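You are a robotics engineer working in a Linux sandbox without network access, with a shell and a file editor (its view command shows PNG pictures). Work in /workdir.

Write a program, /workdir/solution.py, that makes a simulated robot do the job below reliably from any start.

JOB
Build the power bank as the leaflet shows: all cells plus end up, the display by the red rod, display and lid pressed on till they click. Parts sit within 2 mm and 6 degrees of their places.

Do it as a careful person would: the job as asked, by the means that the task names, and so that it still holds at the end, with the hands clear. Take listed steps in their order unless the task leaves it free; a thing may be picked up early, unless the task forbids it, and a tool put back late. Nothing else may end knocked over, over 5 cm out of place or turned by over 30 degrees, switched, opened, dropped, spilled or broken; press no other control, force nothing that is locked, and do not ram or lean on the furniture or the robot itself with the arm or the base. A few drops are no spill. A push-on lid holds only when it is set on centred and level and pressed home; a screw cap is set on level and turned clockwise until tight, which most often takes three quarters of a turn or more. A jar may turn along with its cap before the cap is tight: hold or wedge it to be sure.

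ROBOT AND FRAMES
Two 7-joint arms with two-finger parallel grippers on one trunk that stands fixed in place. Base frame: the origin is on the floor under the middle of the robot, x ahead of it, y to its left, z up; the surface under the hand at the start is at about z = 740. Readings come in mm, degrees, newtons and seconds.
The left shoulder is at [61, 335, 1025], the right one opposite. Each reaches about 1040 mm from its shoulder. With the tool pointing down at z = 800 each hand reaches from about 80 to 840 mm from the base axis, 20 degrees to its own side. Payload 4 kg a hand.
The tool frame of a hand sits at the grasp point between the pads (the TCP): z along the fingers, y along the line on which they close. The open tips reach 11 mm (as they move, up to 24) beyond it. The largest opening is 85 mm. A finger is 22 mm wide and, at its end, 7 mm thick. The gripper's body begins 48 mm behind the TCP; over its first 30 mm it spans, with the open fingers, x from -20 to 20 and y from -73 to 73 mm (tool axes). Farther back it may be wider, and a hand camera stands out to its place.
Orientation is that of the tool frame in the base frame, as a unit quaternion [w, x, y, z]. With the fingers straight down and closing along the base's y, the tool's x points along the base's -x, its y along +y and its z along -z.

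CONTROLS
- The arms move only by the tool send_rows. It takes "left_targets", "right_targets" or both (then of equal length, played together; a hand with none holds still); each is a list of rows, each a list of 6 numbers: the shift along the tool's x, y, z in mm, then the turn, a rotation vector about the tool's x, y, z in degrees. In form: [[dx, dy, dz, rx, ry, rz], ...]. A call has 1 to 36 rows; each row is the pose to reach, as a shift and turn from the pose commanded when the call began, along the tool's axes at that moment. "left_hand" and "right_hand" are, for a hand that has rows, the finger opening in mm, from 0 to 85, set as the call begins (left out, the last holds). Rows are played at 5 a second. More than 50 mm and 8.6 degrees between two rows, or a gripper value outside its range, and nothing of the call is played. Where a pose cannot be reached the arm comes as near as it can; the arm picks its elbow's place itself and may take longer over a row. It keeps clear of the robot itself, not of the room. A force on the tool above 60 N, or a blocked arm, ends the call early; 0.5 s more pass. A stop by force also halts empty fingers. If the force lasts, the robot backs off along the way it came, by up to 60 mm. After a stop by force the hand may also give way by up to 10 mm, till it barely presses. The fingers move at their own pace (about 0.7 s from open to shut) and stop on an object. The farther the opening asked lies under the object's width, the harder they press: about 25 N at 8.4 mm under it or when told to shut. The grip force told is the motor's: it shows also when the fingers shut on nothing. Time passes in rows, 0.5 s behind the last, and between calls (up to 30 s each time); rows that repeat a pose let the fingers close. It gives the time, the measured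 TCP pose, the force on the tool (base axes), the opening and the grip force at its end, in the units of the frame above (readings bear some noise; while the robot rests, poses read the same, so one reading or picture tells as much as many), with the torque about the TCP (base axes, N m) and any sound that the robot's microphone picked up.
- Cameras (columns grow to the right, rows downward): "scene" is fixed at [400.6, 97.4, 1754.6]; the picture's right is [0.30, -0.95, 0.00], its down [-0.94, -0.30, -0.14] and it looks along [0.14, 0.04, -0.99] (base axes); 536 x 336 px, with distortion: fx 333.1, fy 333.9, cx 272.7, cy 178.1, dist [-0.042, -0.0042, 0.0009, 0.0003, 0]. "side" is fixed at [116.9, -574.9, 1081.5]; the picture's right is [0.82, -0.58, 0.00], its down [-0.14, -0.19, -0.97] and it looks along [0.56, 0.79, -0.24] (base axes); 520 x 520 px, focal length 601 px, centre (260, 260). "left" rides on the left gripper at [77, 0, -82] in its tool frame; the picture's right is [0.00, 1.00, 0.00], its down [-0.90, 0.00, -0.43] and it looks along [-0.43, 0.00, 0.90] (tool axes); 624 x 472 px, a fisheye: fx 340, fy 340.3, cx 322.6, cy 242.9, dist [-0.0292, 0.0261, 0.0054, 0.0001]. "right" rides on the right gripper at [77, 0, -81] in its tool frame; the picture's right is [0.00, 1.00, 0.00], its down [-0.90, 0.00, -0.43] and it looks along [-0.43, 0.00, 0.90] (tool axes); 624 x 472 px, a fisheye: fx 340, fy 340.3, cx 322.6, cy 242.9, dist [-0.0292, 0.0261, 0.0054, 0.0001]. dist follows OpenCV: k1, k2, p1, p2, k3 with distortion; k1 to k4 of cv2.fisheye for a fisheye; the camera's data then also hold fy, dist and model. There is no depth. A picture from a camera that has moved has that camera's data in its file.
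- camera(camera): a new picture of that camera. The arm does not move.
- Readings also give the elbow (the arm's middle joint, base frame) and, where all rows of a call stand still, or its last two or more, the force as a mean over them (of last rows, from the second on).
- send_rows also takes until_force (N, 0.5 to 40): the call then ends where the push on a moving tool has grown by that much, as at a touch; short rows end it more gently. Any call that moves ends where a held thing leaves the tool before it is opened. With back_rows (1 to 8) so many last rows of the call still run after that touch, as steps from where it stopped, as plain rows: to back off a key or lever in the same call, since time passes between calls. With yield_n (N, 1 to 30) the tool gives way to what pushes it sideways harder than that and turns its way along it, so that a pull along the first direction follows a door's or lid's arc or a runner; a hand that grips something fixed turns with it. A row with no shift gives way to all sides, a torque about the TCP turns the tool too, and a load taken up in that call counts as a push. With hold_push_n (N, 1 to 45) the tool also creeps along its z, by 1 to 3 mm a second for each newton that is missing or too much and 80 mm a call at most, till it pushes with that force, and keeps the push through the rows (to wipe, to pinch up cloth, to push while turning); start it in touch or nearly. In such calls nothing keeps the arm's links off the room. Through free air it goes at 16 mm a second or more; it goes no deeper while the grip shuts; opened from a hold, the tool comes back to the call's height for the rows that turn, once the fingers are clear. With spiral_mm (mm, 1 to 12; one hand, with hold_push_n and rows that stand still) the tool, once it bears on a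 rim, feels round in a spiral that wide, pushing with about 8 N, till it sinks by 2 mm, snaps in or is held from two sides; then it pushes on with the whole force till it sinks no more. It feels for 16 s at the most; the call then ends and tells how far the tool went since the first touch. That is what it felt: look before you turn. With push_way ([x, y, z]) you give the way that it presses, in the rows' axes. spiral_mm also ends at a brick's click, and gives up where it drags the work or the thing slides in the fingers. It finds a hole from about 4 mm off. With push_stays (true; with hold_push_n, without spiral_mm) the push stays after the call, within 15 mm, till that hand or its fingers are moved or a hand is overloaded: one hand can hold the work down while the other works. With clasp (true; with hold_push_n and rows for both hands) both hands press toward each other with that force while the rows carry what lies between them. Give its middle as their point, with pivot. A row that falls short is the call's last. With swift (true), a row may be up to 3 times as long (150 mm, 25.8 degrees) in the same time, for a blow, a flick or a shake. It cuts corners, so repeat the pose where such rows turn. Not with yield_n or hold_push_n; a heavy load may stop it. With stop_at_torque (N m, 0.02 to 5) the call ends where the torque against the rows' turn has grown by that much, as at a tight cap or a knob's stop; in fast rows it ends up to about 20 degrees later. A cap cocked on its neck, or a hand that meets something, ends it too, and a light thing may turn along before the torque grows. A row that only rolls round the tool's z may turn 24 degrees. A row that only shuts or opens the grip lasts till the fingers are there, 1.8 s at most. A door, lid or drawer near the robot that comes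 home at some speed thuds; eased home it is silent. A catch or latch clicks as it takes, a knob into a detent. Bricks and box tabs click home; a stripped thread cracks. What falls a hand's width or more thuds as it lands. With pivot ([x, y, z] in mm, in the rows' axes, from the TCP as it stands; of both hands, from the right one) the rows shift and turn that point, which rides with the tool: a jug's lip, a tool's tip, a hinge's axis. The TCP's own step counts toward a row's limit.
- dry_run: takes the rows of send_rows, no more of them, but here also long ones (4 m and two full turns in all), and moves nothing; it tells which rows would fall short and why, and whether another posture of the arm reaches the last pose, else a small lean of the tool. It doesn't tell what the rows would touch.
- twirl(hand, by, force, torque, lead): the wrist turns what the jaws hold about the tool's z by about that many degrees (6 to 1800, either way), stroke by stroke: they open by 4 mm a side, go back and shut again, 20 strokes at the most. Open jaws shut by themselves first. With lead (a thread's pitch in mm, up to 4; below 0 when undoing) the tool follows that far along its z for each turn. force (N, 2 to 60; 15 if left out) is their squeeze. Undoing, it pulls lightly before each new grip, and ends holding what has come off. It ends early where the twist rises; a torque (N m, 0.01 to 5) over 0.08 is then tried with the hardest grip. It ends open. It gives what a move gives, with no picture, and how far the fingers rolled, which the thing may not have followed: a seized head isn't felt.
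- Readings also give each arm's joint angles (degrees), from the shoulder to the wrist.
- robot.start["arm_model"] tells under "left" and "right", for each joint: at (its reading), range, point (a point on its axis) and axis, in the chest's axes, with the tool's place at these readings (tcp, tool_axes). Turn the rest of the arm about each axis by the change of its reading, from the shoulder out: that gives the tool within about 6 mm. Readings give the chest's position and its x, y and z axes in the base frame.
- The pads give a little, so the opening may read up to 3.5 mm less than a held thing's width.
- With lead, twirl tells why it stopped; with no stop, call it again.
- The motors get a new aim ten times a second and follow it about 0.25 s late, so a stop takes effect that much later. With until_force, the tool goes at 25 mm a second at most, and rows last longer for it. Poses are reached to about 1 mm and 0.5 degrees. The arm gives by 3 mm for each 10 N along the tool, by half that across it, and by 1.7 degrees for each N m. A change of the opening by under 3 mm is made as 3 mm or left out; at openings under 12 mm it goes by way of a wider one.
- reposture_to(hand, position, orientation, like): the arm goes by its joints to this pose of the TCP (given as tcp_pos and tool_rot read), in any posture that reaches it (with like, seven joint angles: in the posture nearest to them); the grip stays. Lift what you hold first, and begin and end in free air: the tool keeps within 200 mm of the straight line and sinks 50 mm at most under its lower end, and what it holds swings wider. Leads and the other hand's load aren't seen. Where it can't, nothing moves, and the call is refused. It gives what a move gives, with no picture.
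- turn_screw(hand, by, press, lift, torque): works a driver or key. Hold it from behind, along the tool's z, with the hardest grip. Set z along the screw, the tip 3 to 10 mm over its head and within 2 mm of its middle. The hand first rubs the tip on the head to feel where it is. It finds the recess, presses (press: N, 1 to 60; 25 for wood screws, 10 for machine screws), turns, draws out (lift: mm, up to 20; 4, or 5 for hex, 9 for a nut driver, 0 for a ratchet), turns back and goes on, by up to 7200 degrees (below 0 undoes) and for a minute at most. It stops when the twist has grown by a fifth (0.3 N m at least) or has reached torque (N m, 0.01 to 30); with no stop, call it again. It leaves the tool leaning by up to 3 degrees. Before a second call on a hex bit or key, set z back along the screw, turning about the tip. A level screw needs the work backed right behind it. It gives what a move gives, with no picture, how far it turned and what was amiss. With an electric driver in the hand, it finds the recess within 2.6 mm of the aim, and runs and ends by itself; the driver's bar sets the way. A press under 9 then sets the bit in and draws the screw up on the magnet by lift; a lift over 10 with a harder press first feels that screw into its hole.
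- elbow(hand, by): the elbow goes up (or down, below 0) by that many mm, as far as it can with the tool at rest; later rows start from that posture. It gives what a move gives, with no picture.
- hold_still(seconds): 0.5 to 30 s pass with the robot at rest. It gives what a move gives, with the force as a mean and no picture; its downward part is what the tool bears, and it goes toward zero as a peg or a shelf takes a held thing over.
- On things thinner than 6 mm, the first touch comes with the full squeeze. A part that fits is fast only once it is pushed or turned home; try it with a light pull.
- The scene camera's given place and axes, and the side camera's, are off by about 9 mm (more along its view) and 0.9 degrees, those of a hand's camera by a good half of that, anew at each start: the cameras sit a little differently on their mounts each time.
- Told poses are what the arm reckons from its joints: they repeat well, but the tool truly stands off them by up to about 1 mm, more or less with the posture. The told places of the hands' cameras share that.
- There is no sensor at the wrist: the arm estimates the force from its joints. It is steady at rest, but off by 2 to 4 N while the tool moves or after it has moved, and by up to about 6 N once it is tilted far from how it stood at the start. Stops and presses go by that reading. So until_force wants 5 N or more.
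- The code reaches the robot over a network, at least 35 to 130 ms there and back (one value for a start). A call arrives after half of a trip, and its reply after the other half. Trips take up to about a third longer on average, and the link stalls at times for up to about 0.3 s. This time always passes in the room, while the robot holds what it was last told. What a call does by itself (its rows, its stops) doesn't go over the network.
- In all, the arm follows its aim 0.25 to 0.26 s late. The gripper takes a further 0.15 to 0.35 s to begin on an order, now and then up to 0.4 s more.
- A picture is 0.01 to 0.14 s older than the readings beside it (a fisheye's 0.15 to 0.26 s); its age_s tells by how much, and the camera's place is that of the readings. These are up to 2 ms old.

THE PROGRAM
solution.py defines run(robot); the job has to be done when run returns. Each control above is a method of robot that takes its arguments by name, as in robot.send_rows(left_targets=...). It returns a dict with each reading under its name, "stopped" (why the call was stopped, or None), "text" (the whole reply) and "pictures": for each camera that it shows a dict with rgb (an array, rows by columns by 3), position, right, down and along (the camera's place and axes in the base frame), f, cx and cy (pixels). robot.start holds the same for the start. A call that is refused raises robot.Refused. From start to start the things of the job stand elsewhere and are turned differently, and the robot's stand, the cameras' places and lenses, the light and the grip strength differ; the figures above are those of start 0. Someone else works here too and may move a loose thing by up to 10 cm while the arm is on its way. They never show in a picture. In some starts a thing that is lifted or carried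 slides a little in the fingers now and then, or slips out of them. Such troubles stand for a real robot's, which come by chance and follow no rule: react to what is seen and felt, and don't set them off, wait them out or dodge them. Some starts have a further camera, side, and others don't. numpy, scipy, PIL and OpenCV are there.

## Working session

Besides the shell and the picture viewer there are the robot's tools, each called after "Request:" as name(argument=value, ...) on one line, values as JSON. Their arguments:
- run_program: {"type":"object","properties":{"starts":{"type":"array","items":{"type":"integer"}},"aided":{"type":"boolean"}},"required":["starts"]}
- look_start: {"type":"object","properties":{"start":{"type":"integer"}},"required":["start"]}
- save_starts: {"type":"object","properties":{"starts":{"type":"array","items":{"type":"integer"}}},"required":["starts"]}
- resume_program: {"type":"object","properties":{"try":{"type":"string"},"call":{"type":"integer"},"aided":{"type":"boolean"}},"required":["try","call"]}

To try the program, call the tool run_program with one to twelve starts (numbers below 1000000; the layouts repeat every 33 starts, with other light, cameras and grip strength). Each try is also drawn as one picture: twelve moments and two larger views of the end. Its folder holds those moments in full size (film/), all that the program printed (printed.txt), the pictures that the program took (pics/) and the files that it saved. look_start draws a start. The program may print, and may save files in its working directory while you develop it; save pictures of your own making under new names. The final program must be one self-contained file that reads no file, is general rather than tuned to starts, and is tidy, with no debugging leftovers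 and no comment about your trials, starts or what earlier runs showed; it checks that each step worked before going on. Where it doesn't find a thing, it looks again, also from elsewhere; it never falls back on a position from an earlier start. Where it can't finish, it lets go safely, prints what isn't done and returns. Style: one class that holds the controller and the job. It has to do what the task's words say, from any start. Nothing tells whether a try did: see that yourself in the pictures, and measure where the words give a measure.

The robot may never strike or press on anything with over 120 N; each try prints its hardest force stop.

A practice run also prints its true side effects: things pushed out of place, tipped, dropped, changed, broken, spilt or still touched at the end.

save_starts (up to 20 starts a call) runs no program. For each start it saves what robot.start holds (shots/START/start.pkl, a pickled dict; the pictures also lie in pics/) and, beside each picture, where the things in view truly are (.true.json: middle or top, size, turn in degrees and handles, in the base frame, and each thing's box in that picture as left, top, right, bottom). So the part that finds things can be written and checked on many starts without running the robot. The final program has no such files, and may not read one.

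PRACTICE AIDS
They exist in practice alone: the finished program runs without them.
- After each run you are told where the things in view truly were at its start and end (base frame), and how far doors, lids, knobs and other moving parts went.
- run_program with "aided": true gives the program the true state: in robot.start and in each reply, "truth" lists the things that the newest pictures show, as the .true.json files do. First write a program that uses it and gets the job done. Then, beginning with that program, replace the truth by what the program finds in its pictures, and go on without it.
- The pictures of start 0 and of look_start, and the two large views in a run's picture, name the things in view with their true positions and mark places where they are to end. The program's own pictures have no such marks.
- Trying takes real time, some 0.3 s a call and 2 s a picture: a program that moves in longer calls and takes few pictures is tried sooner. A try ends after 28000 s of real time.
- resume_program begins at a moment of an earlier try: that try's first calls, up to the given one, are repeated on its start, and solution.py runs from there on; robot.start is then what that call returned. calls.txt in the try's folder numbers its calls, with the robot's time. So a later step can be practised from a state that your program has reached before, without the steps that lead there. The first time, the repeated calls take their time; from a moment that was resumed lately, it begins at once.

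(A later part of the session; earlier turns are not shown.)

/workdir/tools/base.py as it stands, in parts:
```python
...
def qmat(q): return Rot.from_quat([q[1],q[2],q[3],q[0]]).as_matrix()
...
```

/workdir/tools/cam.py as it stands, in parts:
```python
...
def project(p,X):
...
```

```bash
cd /workdir; cat runs/005_start0/printed.txt | cut -c1-170 | head -40
```

```text
right -> [ 450 -400 1050] at [ 449.9 -399.7 1050.5] err 0.3 None [-51.2, 20.7, -56.9, 90.2, 17.5, 78.4, 172.6] [-1.6, 0.7, 0.7] 85.3 []
left -> [ 560  130 1050] at [ 559.8  130.5 1051.3] err 0.1 None [10.2, 34.2, -23.2, 60.8, 12.8, 87.3, 149.6] [-0.2, 0.2, -1.1] 85.3 []
left -> [604.  130.  892.8] at [603.7 128.5 893.1] err 0.2 None [13.2, 70.2, -21.6, 21.0, 10.7, 114.0, 157.2] [-1.4, -1.3, -0.9] 85.3 []
left -> [552.2 130.  876.4] at [552.5 130.8 875. ] err 0.4 None [5.6, 42.5, -28.8, 82.7, 22.0, 60.1, 141.2] [-0.2, 0.1, -0.4] 85.3 []
left -> [532.7 130.  820.9] at [532.3 130.2 821.4] err 0.1 None [68.2, 44.1, 50.0, 124.3, 61.4, -14.4, 79.8] [0.7, 1.6, 1.1] 85.3 []
left -> [549.2 166.  849.7] at [549.8 165.7 849.1] err 0.4 None [40.6, 40.8, 47.6, 105.1, 117.5, -52.4, 100.3] [1.3, 0.8, -0.8] 85.3 []
left -> [ 549.8  165.7 1000. ] at [ 549.8  167.  1000.6] err 0.4 None [55.4, 47.0, 78.7, 76.1, 134.2, -91.1, 16.9] [1.2, 0.5, 1.1] 85.3 []
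left -> [567.3  65.  840.9] at [566.1  63.6 840.9] err 0.5 None [81.9, 61.1, 75.3, 111.6, 93.1, -36.9, 33.9] [1.8, 1.3, -0.4] 85.3 []
left -> [567.3 195.  840.9] at [567.  194.9 841.1] err 0.2 None [69.6, 58.9, 78.6, 124.4, 75.6, -45.1, 68.2] [2.6, 1.7, 0.7] 85.3 []
left -> [ 567.   194.9 1000. ] at [ 568.5  195.1 1000.4] err 0.6 None [50.5, 49.7, 80.7, 73.0, 131.5, -94.2, 20.3] [0.0, 0.0, -2.2] 85.3 []
left -> [614.1 345.  807.8] at [614.3 342.2 806.9] err 0.7 None [15.3, 76.0, 64.5, 41.6, 127.7, -108.5, 23.4] [-1.4, -0.3, -1.0] 85.3 []
left -> [598.8 345.  794.8] at [599.2 346.3 794.3] err 0.5 None [32.6, 64.3, 69.5, 87.2, 118.1, -72.4, 45.5] [0.5, 0.0, -0.8] 85.3 []
left -> [580.9 345.  796. ] at [580.5 344.6 795.7] err 0.4 None [38.3, 54.0, 63.0, 122.9, 73.3, -46.6, 94.0] [1.6, 0.3, -1.9] 85.3 []
left -> [ 580.5  344.6 1000. ] at [580.3 343.2 999.9] err 0.5 None [34.6, 46.7, 76.9, 75.1, 134.9, -90.7, 35.4] [0.6, -0.9, 0.0] 85.3 []
left -> [516.1 420.  804.8] at [515.4 420.4 805.4] err 0.7 None [18.6, 68.3, 64.4, 72.6, 137.1, -93.4, 42.8] [-0.2, 0.5, -1.3] 85.3 []
left -> [498.3 410.6 791.8] at [498.8 410.8 791.3] err 0.6 None [25.4, 50.6, 58.0, 107.5, 126.1, -54.0, 88.4] [-0.5, 0.0, -0.2] 85.3 []
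left -> [482.8 415.6 792.8] at [482.9 415.7 792.7] err 0.3 None [-4.6, 46.3, 36.0, 105.5, 124.1, -62.7, 153.5] [0.1, 0.6, -1.1] 85.3 []
left -> [ 482.9  415.7 1000. ] at [ 483.3  415.  1000.6] err 0.5 None [35.9, 35.1, 78.0, 93.2, 145.6, -80.4, 45.8] [0.1, 1.6, -1.6] 85.3 []
left -> [ 700  414 1000] at [700.3 414.3 999.8] err 0.3 None [6.9, 58.0, 62.8, 33.5, 129.4, -103.4, 23.2] [-0.9, 0.0, -0.8] 85.3 []
left -> [776.  414.  872.8] at [716.2 413.4 973.6] err 20.5 None [-5.8, 68.2, 58.6, 2.1, 122.6, -115.8, 7.9] [1.3, -0.8, -0.1] 85.3 []
left -> [739.6 418.2 849.4] at [739.3 418.8 849.1] err 0.4 None [5.8, 67.7, 51.7, 37.9, 133.6, -87.0, 83.3] [-1.1, 0.4, 0.1] 85.3 []
left -> [ 739.3  418.8 1000. ] at [737.3 418.8 989.3] err 3.6 None [-6.1, 66.8, 58.2, 2.3, 122.6, -111.9, 11.8] [0.4, 0.2, -0.7] 85.3 []
left -> [764.1 292.  882.8] at [737.5 415.5 987.3] err 25.7 None [-5.8, 66.9, 58.2, 2.5, 122.6, -111.8, 11.7] [-0.3, 0.2, -1.0] 85.3 []
left -> [737.  288.  892.3] at [736.2 289.2 892.7] err 0.2 None [17.6, 65.8, 59.0, 36.6, 128.6, -93.0, 43.0] [0.5, 0.0, -0.2] 85.3 []
left -> [706.7 313.7 893.9] at [707.5 312.4 892.7] err 0.4 None [15.5, 48.0, 45.5, 83.4, 110.4, -62.2, 95.0] [1.5, 3.4, -0.3] 85.3 []
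left -> [ 707.5  312.4 1000. ] at [707.1 312.7 999.6] err 0.2 None [15.9, 58.0, 62.9, 33.7, 129.1, -103.1, 14.6] [-0.4, -0.3, -0.7] 85.3 []
left -> [ 500  400 1050] at [ 501.2  400.5 1051.1] err 0.3 None [35.1, 33.2, 76.6, 83.4, 147.7, -88.5, 40.3] [-0.4, 0.0, -0.4] 85.3 []
right -> [ 600  -80 1000] at [600.6 -80.4 999.6] err 0.3 None [8.2, 48.5, -44.6, 51.5, 31.8, 90.0, 138.3] [-1.1, 0.3, 0.3] 85.3 []
right -> [707.1  40.  814.8] at [644.  -29.9 922.5] err 15.1 None [24.8, 74.1, -39.1, 1.6, 33.9, 113.9, 152.5] [-0.7, -0.7, 1.6] 85.3 []
right -> [684.6  44.2 805.3] at [684.1  44.1 806.4] err 0.2 None [29.9, 81.8, -35.7, 4.7, 35.5, 94.6, 167.2] [-0.8, -0.3, -1.0] 85.3 []
right -> [669.9  34.7 806.4] at [671.4  35.3 806. ] err 1.2 None [1.4, 86.4, -95.2, 61.6, 90.4, 76.9, 175.5] [-1.8, 1.8, 0.9] 85.3 []
right -> [ 671.4   35.3 1000. ] at [670.3  35.  966.5] err 10.7 None [29.8, 71.0, -87.1, 4.1, 85.8, 104.9, 155.9] [-0.5, 0.9, 0.2] 85.3 []
right -> [658.5 107.1 787.3] at [660.2  81.6 845.9] err 13.6 None [31.8, 81.7, -104.7, 9.0, 103.2, 99.2, 175.9] [0.3, 0.9, 1.6] 85.3 []
right -> [ 660.2   81.6 1000. ] at [659.6  81.6 867.8] err 31.5 None [34.4, 79.1, -93.0, 2.3, 92.5, 99.5, 174.9] [-0.4, 0.6, 0.7] 85.3 []
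right -> [714.1 -85.  817.8] at [659.4  81.7 867.7] err 41.3 None [34.4, 79.1, -93.1, 2.3, 92.5, 99.5, 174.9] [-0.5, 0.7, 0.8] 85.3 []
right -> [698.8 -85.  794.8] at [697.3 -85.  794.7] err 0.3 None [4.8, 85.6, -94.4, 40.2, 90.2, 96.2, 134.8] [0.2, 1.0, 0.5] 85.3 []
right -> [666.8 -85.  816.4] at [667.6 -85.9 816.5] err 0.5 None [-6.0, 82.5, -91.4, 79.0, 102.0, 87.2, 106.9] [-0.1, 0.8, 0.4] 85.3 []
right -> [ 667.6  -85.9 1000. ] at [668.  -85.5 999.8] err 0.5 None [11.2, 68.3, -95.5, 25.5, 85.1, 112.0, 140.9] [-2.1, -0.5, 0.8] 85.3 []
right -> [ 794.1 -113.   792.8] at [687.4 -90.5 964.6] err 21.4 None [20.2, 71.3, -92.1, 2.1, 89.6, 112.5, 156.7] [-2.2, -0.4, 0.4] 85.3 []
right -> [ 783.1 -113.   780.8] at [ 732.8 -102.4  872.3] err 1.6 None [19.0, 78.8, -101.0, 1.2, 100.0, 102.9, 159.9] [-1.8, 0.7, 1.9] 85.3 []
```

View /workdir/runs/005_start0/film.png

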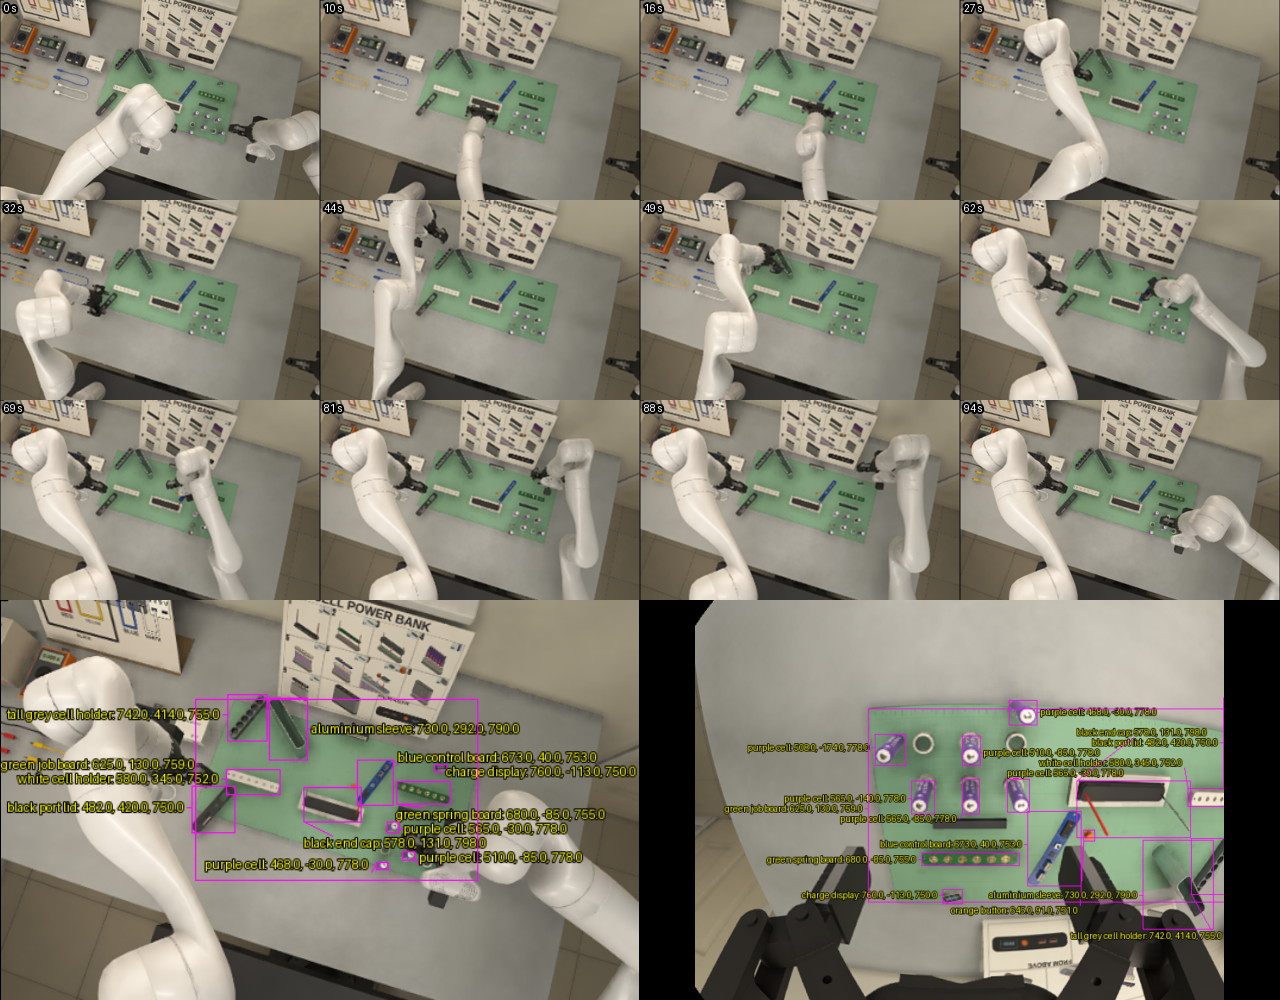

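```bash
cd /workdir; cat > tools/mont.py <<'E'
import sys,pickle;sys.path.insert(0,'/workdir/tools')
from cam import *
def load(d,n): return pickle.load(open(f'/workdir/runs/{d}/{n}.pkl','rb'))
def persp(p,target,halfw,halfh,scale,up=None):
    """virtual pinhole view centred on target; scale px/mm at the target"""
    o=np.array(p['position']);z=np.array(target,float)-o;D=np.linalg.norm(z);z/=D
    r=-np.array(p['right']);r-=z*(r@z);r/=np.linalg.norm(r);dn=np.cross(z,r)
    u,v=np.meshgrid(np.arange(-halfw*scale,halfw*scale)/scale,np.arange(-halfh*scale,halfh*scale)/scale)
    X=np.array(target)+u[...,None]*r+v[...,None]*dn
    uv=project(p,X).astype(np.float32)
    return cv2.remap(p['rgb'],uv[...,0],uv[...,1],cv2.INTER_CUBIC)
def ortho(p,c,yaw,halfw,halfh,scale):
    """top view on plane z=c[2]; picture right = direction yaw"""
    a=np.radians(yaw);r=np.array([np.cos(a),np.sin(a),0]);dn=np.array([np.sin(a),-np.cos(a),0])
    u,v=np.meshgrid(np.arange(-halfw*scale,halfw*scale)/scale,np.arange(-halfh*scale,halfh*scale)/scale)
    X=np.array(c,float)+u[...,None]*r+v[...,None]*dn
    uv=project(p,X).astype(np.float32)
    return cv2.remap(p['rgb'],uv[...,0],uv[...,1],cv2.INTER_CUBIC)
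def grid(ims,cols,name):
    H=max(i.shape[0] for i in ims);W=max(i.shape[1] for i in ims);rows=-(-len(ims)//cols)
    m=np.zeros((rows*(H+4),cols*(W+4),3),np.uint8)
    for k,i in enumerate(ims):
        if i.ndim==2: i=np.dstack([i]*3)
        y,x=(k//cols)*(H+4),(k%cols)*(W+4);m[y:y+i.shape[0],x:x+i.shape[1]]=i
    cv2.imwrite(f'/workdir/view/{name}.png',m[...,::-1])
def gam(im,g=0.6): return (255*(im/255.)**g).astype(np.uint8)
E
python3 -c "
import sys;sys.path.insert(0,'tools')
from mont import *
d='005_start0'
ims=[gam(persp(load(d,f'cap{i}')['pic'],[570,130,785],100,75,4),0.7) for i in range(4)]
grid(ims,2,'a')
ims=[persp(load(d,f'wht{i}')['pic'],[580,345,755],85,30,4.5) for i in range(3)]
ims+=[gam(persp(load(d,f'lid{i}')['pic'],[482,420,752],85,85,4.5)) for i in range(3)]
ims2=[np.vstack(ims[:3])]+ims[3:]
grid(ims2,2,'b')
"
```

```text
(no output)
```

View /workdir/view/a.png

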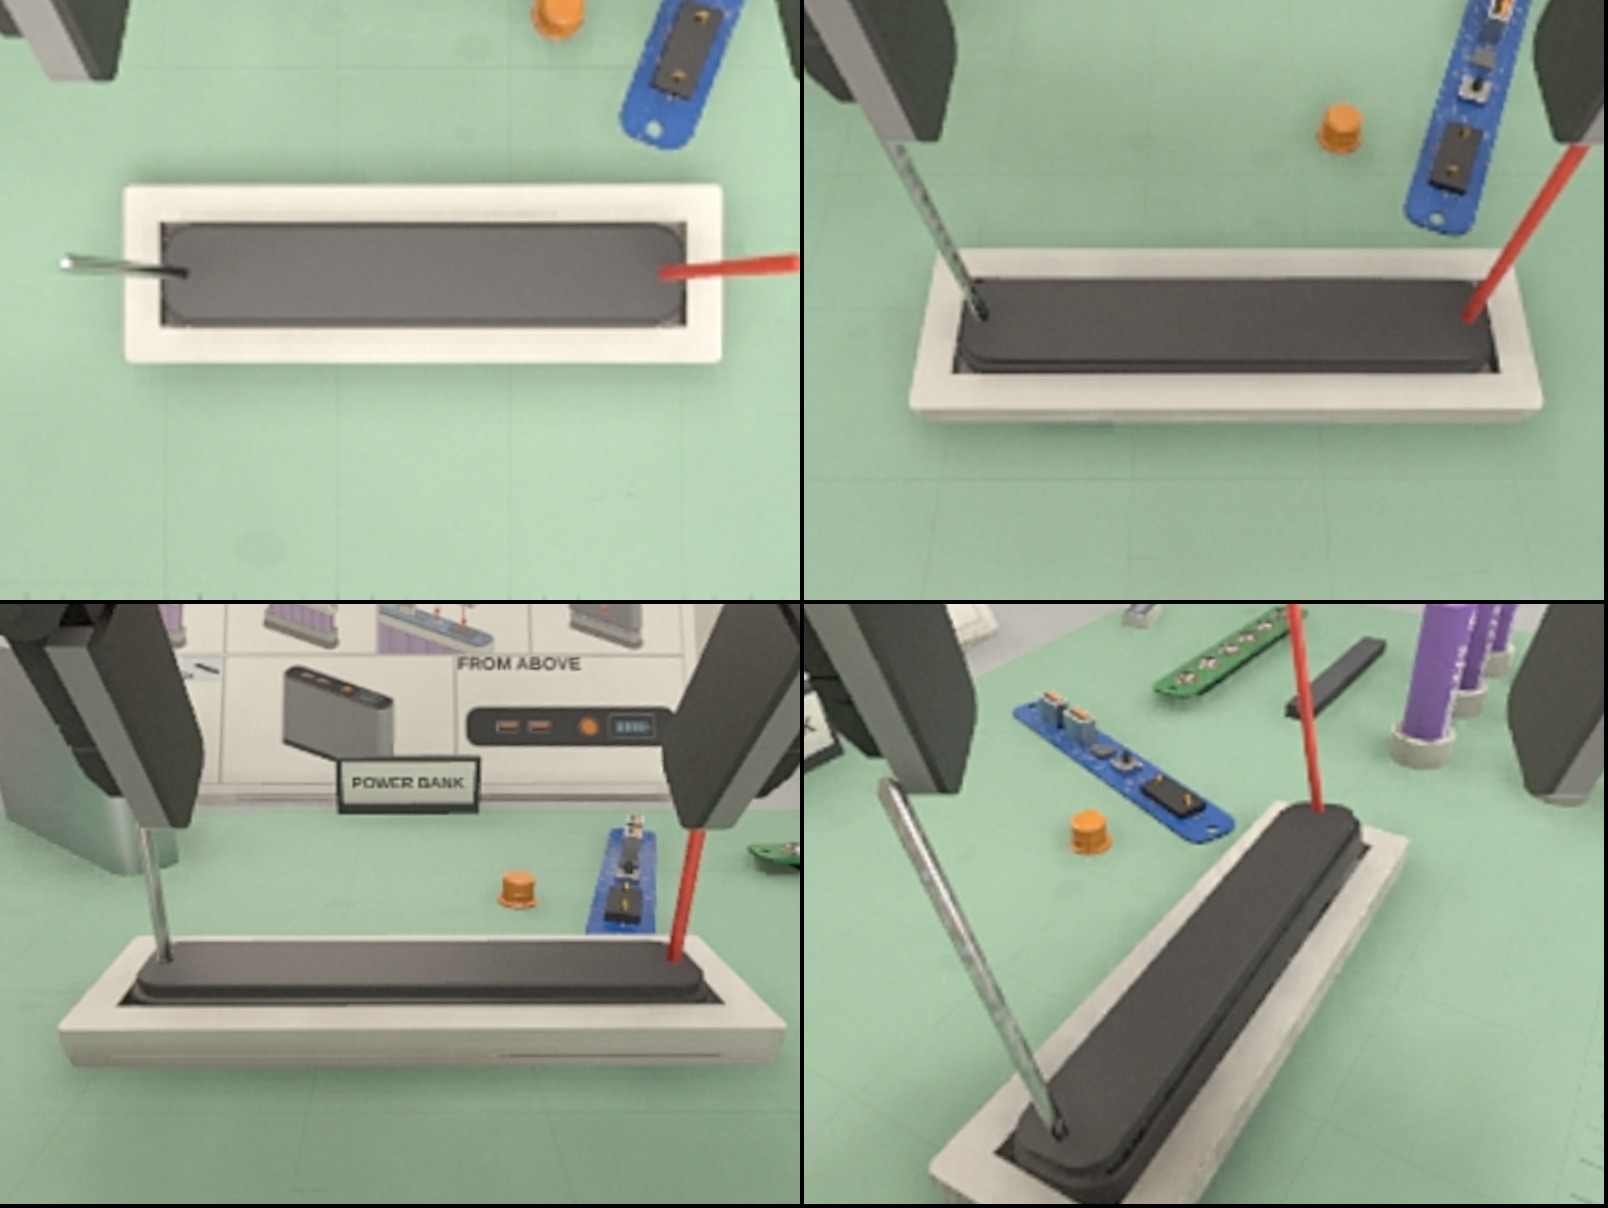

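View /workdir/view/b.png

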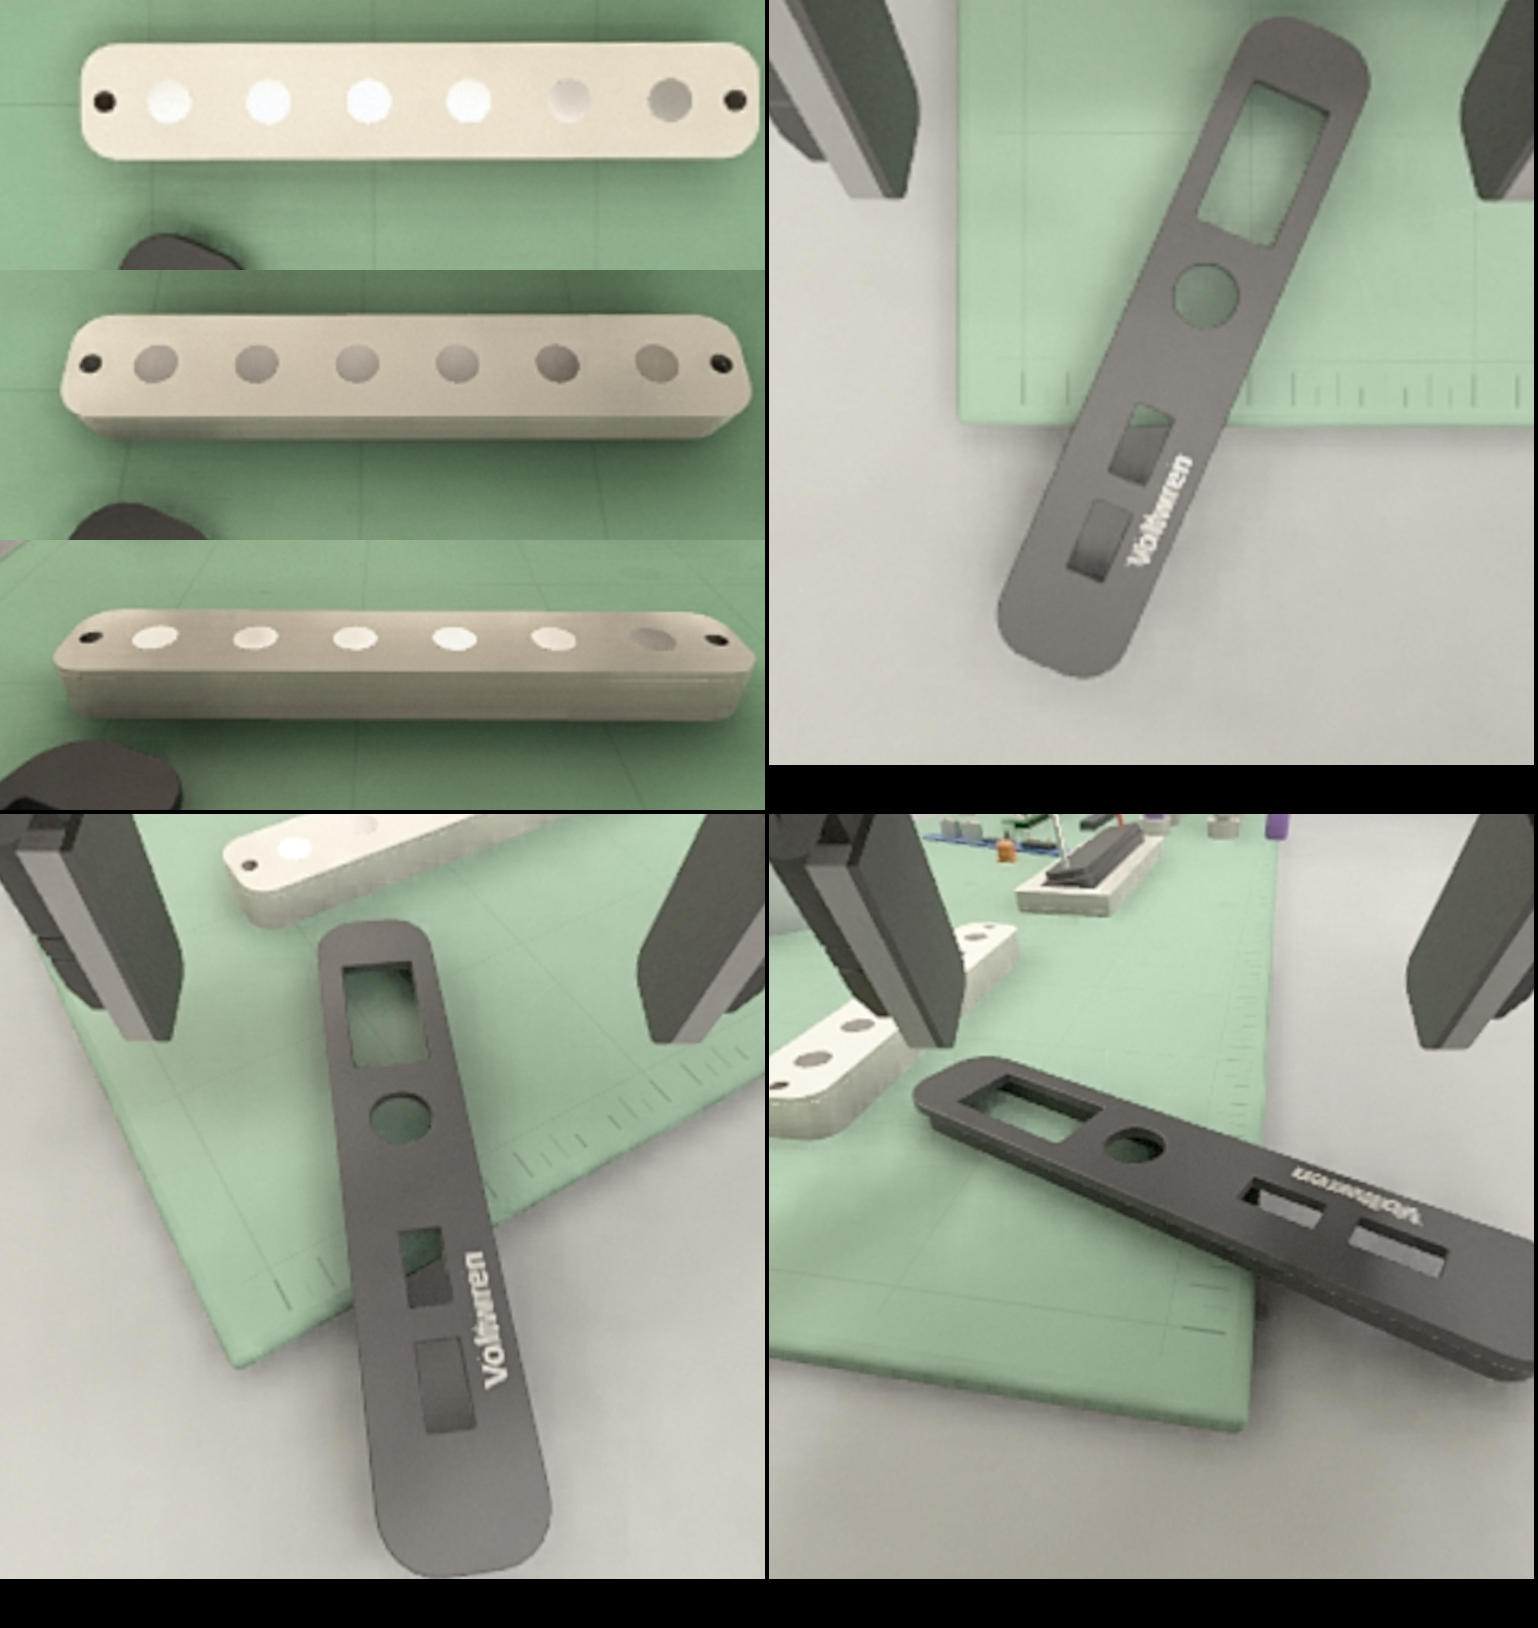

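```bash
cd /workdir; python3 -c "
import sys;sys.path.insert(0,'tools')
from mont import *
d='005_start0'
ims=[gam(persp(load(d,f'blu{i}')['pic'],[673,40,752],75,75,5),0.7) for i in (1,2)]
ims+=[gam(persp(load(d,f'gry{i}')['pic'],[742,414,760],75,75,5),0.6) for i in (1,)]
ims+=[gam(persp(load(d,f'slv{i}')['pic'],[730,292,820],93,93,4),0.7) for i in (1,)]
grid(ims,2,'a')
ims=[np.vstack([persp(load(d,f'grn{i}')['pic'],[680,-85,755],80,30,5) for i in (1,2)])]
ims+=[np.hstack([persp(load(d,f'dsp{i}')['pic'],[760,-113,750],25,35,8) for i in (2,3)])]
ims+=[persp(load(d,f'cel{i}')['pic'],[535,-90,790],100,75,4) for i in (1,2)]
grid(ims,2,'b')
"
```

```text
(no output)
```

View /workdir/view/a.png

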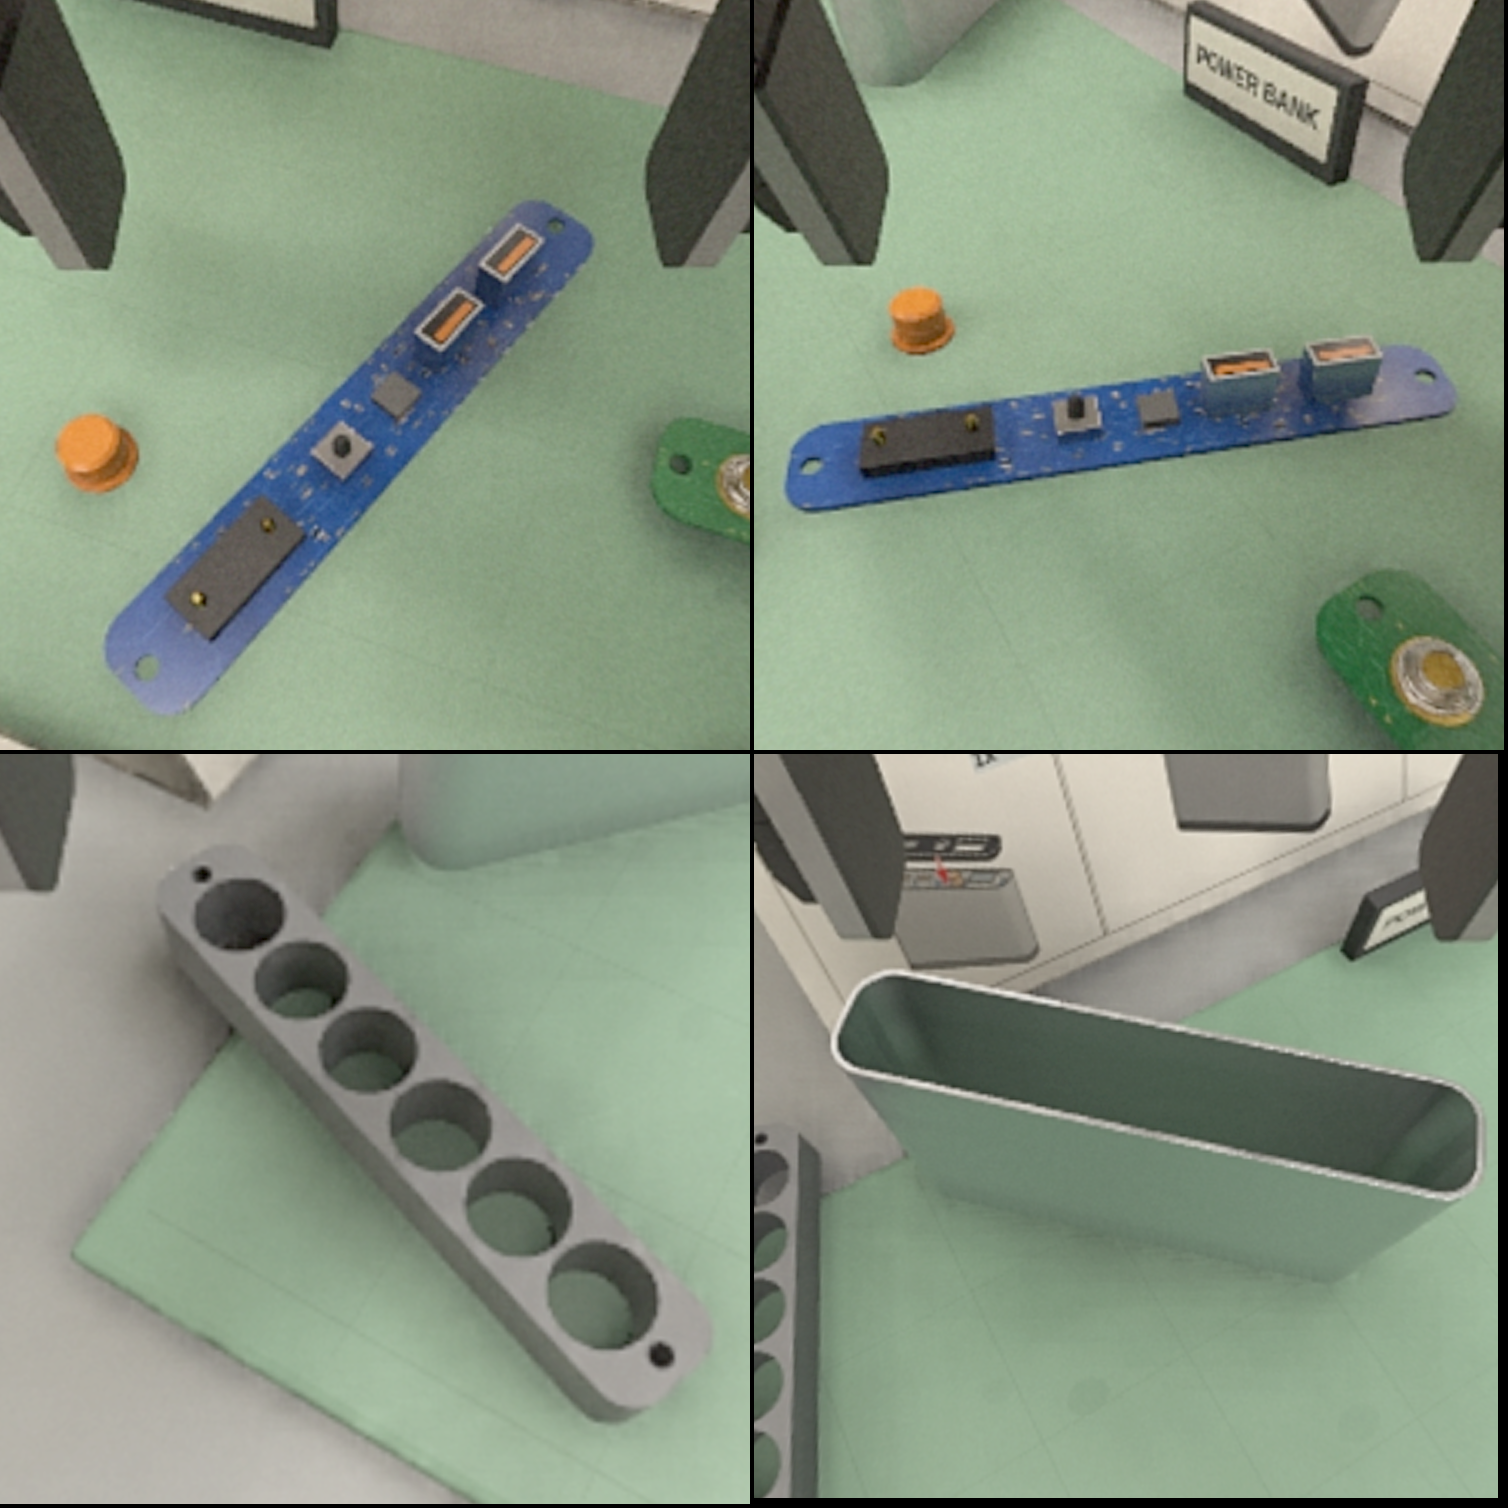

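View /workdir/view/b.png

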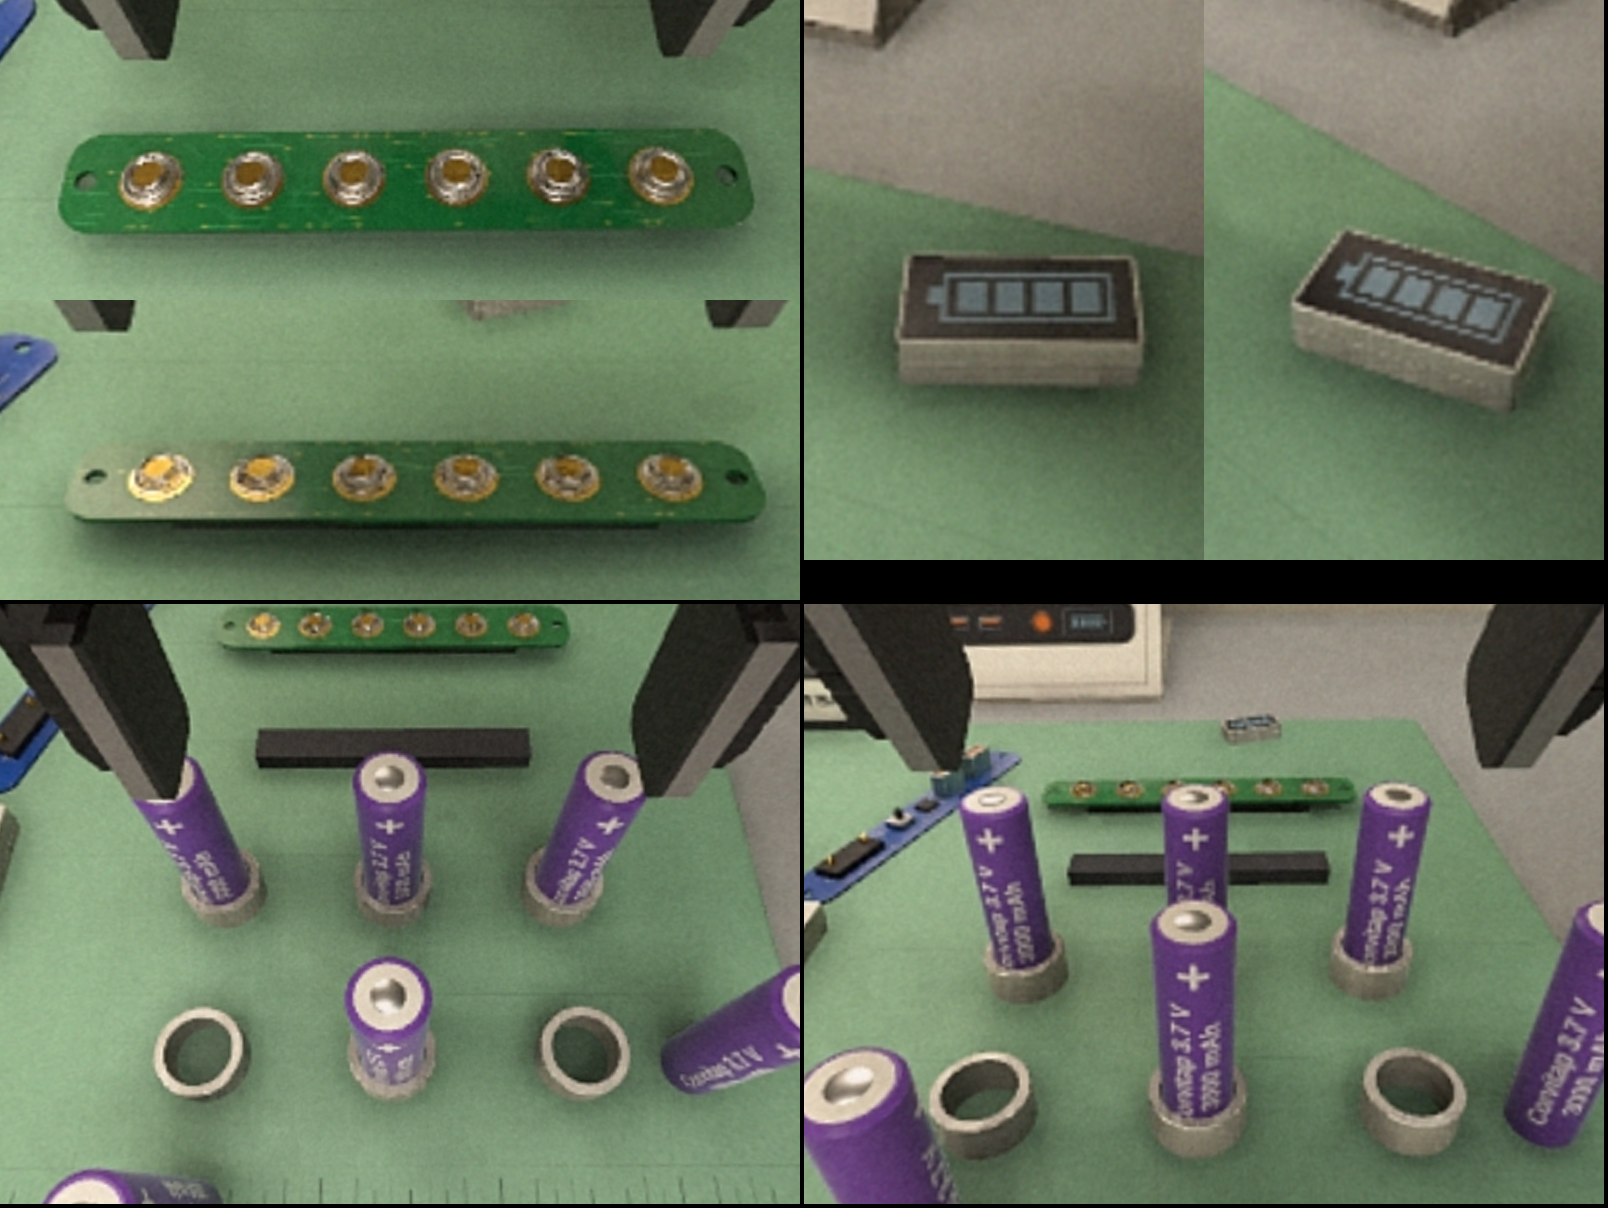

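```bash
cd /workdir; python3 -c "
import sys,pickle;sys.path.insert(0,'tools')
from base import *
from mont import *
np.set_printoptions(precision=4,suppress=True,linewidth=150)
ims=[]
for s in range(12):
    st=pickle.load(open(f'shots/{s}/start.pkl','rb'))
    for h in ('left','right'):
        p=st['pictures'][h];R=qmat(st[h+'_tool_rot']);t=np.array(st[h+'_tcp_pos'])
        print(s,h,R.T@(p['position']-t),R.T@p['along'],R.T@p['right'],p['f'],p['cx'],p['cy'],p['dist'],p['rgb'].shape,st[h+'_opening'])
    ims.append(st['pictures']['left']['rgb'][::1,::1])
grid([cv2.resize(i,None,fx=0.66,fy=0.66,interpolation=cv2.INTER_AREA) for i in ims],4,'a')
"; pip list 2>/dev/null | head -50; which gcc g++ cc
```

```text
0 left [ 76.7978   1.1536 -81.7   ] [-0.431   0.0015  0.9023] [ 0.0012  1.     -0.001 ] 340.0 322.6 242.9 [-0.0292  0.0261  0.0054  0.0001] (472, 624, 3) 85.3
0 right [ 76.8  -0.2 -81.3] [-0.4314  0.0016  0.9021] [ 0.0007  1.     -0.0014] 340.0 322.6 242.9 [-0.0292  0.0261  0.0054  0.0001] (472, 624, 3) 85.3
1 left [ 77.    0.9 -81.3] [-0.4306  0.0002  0.9025] [0.0017 1.     0.0006] 340.0 322.6 242.9 [-0.0292  0.0261  0.0054  0.0001] (472, 624, 3) 85.1
1 right [ 76.8005   0.0832 -81.6005] [-0.4311  0.0006  0.9023] [0.0022 1.     0.0005] 340.0 322.6 242.9 [-0.0292  0.0261  0.0054  0.0001] (472, 624, 3) 85.1
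2 left [ 77.6  -0.7 -81.5] [-0.4306 -0.0008  0.9025] [0.0007 1.     0.0012] 340.0 322.6 242.9 [-0.0292  0.0261  0.0054  0.0001] (472, 624, 3) 85.2
2 right [ 76.7374   0.1    -81.3536] [-0.4294  0.0001  0.9032] [0.0009 1.     0.0004] 340.0 322.6 242.9 [-0.0292  0.0261  0.0054  0.0001] (472, 624, 3) 85.2
3 left [ 76.4  -0.5 -81.4] [-0.4298 -0.0001  0.903 ] [0.0014 1.     0.0007] 340.0 322.6 242.9 [-0.0292  0.0261  0.0054  0.0001] (472, 624, 3) 85.2
3 right [ 77.2   0.1 -81.4] [-0.4308 -0.0002  0.9025] [0.0001 1.     0.0004] 340.0 322.6 242.9 [-0.0292  0.0261  0.0054  0.0001] (472, 624, 3) 85.2
4 left [ 77.    1.1 -81.8] [-0.4304 -0.0008  0.9026] [0.     1.     0.0009] 340.0 322.6 242.9 [-0.0292  0.0261  0.0054  0.0001] (472, 624, 3) 85.1
4 right [ 76.9376  -0.3    -81.254 ] [-0.4291 -0.0007  0.9033] [0.     1.     0.0008] 340.0 322.6 242.9 [-0.0292  0.0261  0.0054  0.0001] (472, 624, 3) 85.1
5 left [ 77.5366   0.5    -81.7552] [-0.431  -0.0003  0.9024] [-0.001   1.     -0.0001] 340.0 322.6 242.9 [-0.0292  0.0261  0.0054  0.0001] (472, 624, 3) 85.3
5 right [ 76.9374  -0.1    -81.354 ] [-0.4308  0.0003  0.9025] [-0.0021  1.     -0.0012] 340.0 322.6 242.9 [-0.0292  0.0261  0.0054  0.0001] (472, 624, 3) 85.3
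6 left [ 76.2      0.7364 -81.8016] [-0.4312 -0.0004  0.9023] [-0.0008  1.      0.0001] 340.0 322.6 242.9 [-0.0292  0.0261  0.0054  0.0001] (472, 624, 3) 85.2
6 right [ 77.   -0.1 -81.5] [-0.4309 -0.0015  0.9025] [-0.0013  1.      0.0011] 340.0 322.6 242.9 [-0.0292  0.0261  0.0054  0.0001] (472, 624, 3) 85.2
7 left [ 76.4   1.2 -81.6] [-0.429   0.0006  0.9033] [0.0016 1.     0.0001] 340.0 322.6 242.9 [-0.0292  0.0261  0.0054  0.0001] (472, 624, 3) 85.2
7 right [ 76.6164  -0.2476 -81.4602] [-0.4279  0.0004  0.9039] [-0.0003  1.     -0.0004] 340.0 322.6 242.9 [-0.0292  0.0261  0.0054  0.0001] (472, 624, 3) 85.2
8 left [ 77.8  -0.1 -81.5] [-0.431   0.0008  0.9024] [ 0.0011  1.     -0.0004] 340.0 322.6 242.9 [-0.0292  0.0261  0.0054  0.0001] (472, 624, 3) 85.1
8 right [ 76.8365   0.317  -81.6535] [-0.4312 -0.0002  0.9023] [-0.0005  1.     -0.    ] 340.0 322.6 242.9 [-0.0292  0.0261  0.0054  0.0001] (472, 624, 3) 85.1
9 left [ 76.9016  -0.7462 -81.7   ] [-0.4304 -0.0012  0.9027] [-0.0019  1.      0.0004] 340.0 322.6 242.9 [-0.0292  0.0261  0.0054  0.0001] (472, 624, 3) 85.2
9 right [ 76.7378   0.1    -81.1536] [-0.4309 -0.0004  0.9025] [-0.0012  1.     -0.0002] 340.0 322.6 242.9 [-0.0292  0.0261  0.0054  0.0001] (472, 624, 3) 85.2
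10 left [ 77.3018  -0.8454 -81.5   ] [-0.4313 -0.0001  0.9022] [-0.0021  1.     -0.0009] 340.0 322.6 242.9 [-0.0292  0.0261  0.0054  0.0001] (472, 624, 3) 85.1
10 right [ 76.7754   0.1    -81.3078] [-0.4309 -0.0004  0.9024] [-0.0016  1.     -0.0003] 340.0 322.6 242.9 [-0.0292  0.0261  0.0054  0.0001] (472, 624, 3) 85.1
11 left [ 77.1  -1.1 -81.7] [-0.4295  0.0003  0.903 ] [-0.0003  1.     -0.0004] 340.0 322.6 242.9 [-0.0292  0.0261  0.0054  0.0001] (472, 624, 3) 85.1
11 right [ 76.8374   0.3    -81.3538] [-0.4294  0.0008  0.9032] [-0.0008  1.     -0.0013] 340.0 322.6 242.9 [-0.0292  0.0261  0.0054  0.0001] (472, 624, 3) 85.1which: no gcc in (/usr/local/sbin:/usr/local/bin:/usr/sbin:/usr/bin:/sbin:/bin)
which: no g++ in (/usr/local/sbin:/usr/local/bin:/usr/sbin:/usr/bin:/sbin:/bin)
which: no cc in (/usr/local/sbin:/usr/local/bin:/usr/sbin:/usr/bin:/sbin:/bin)
```

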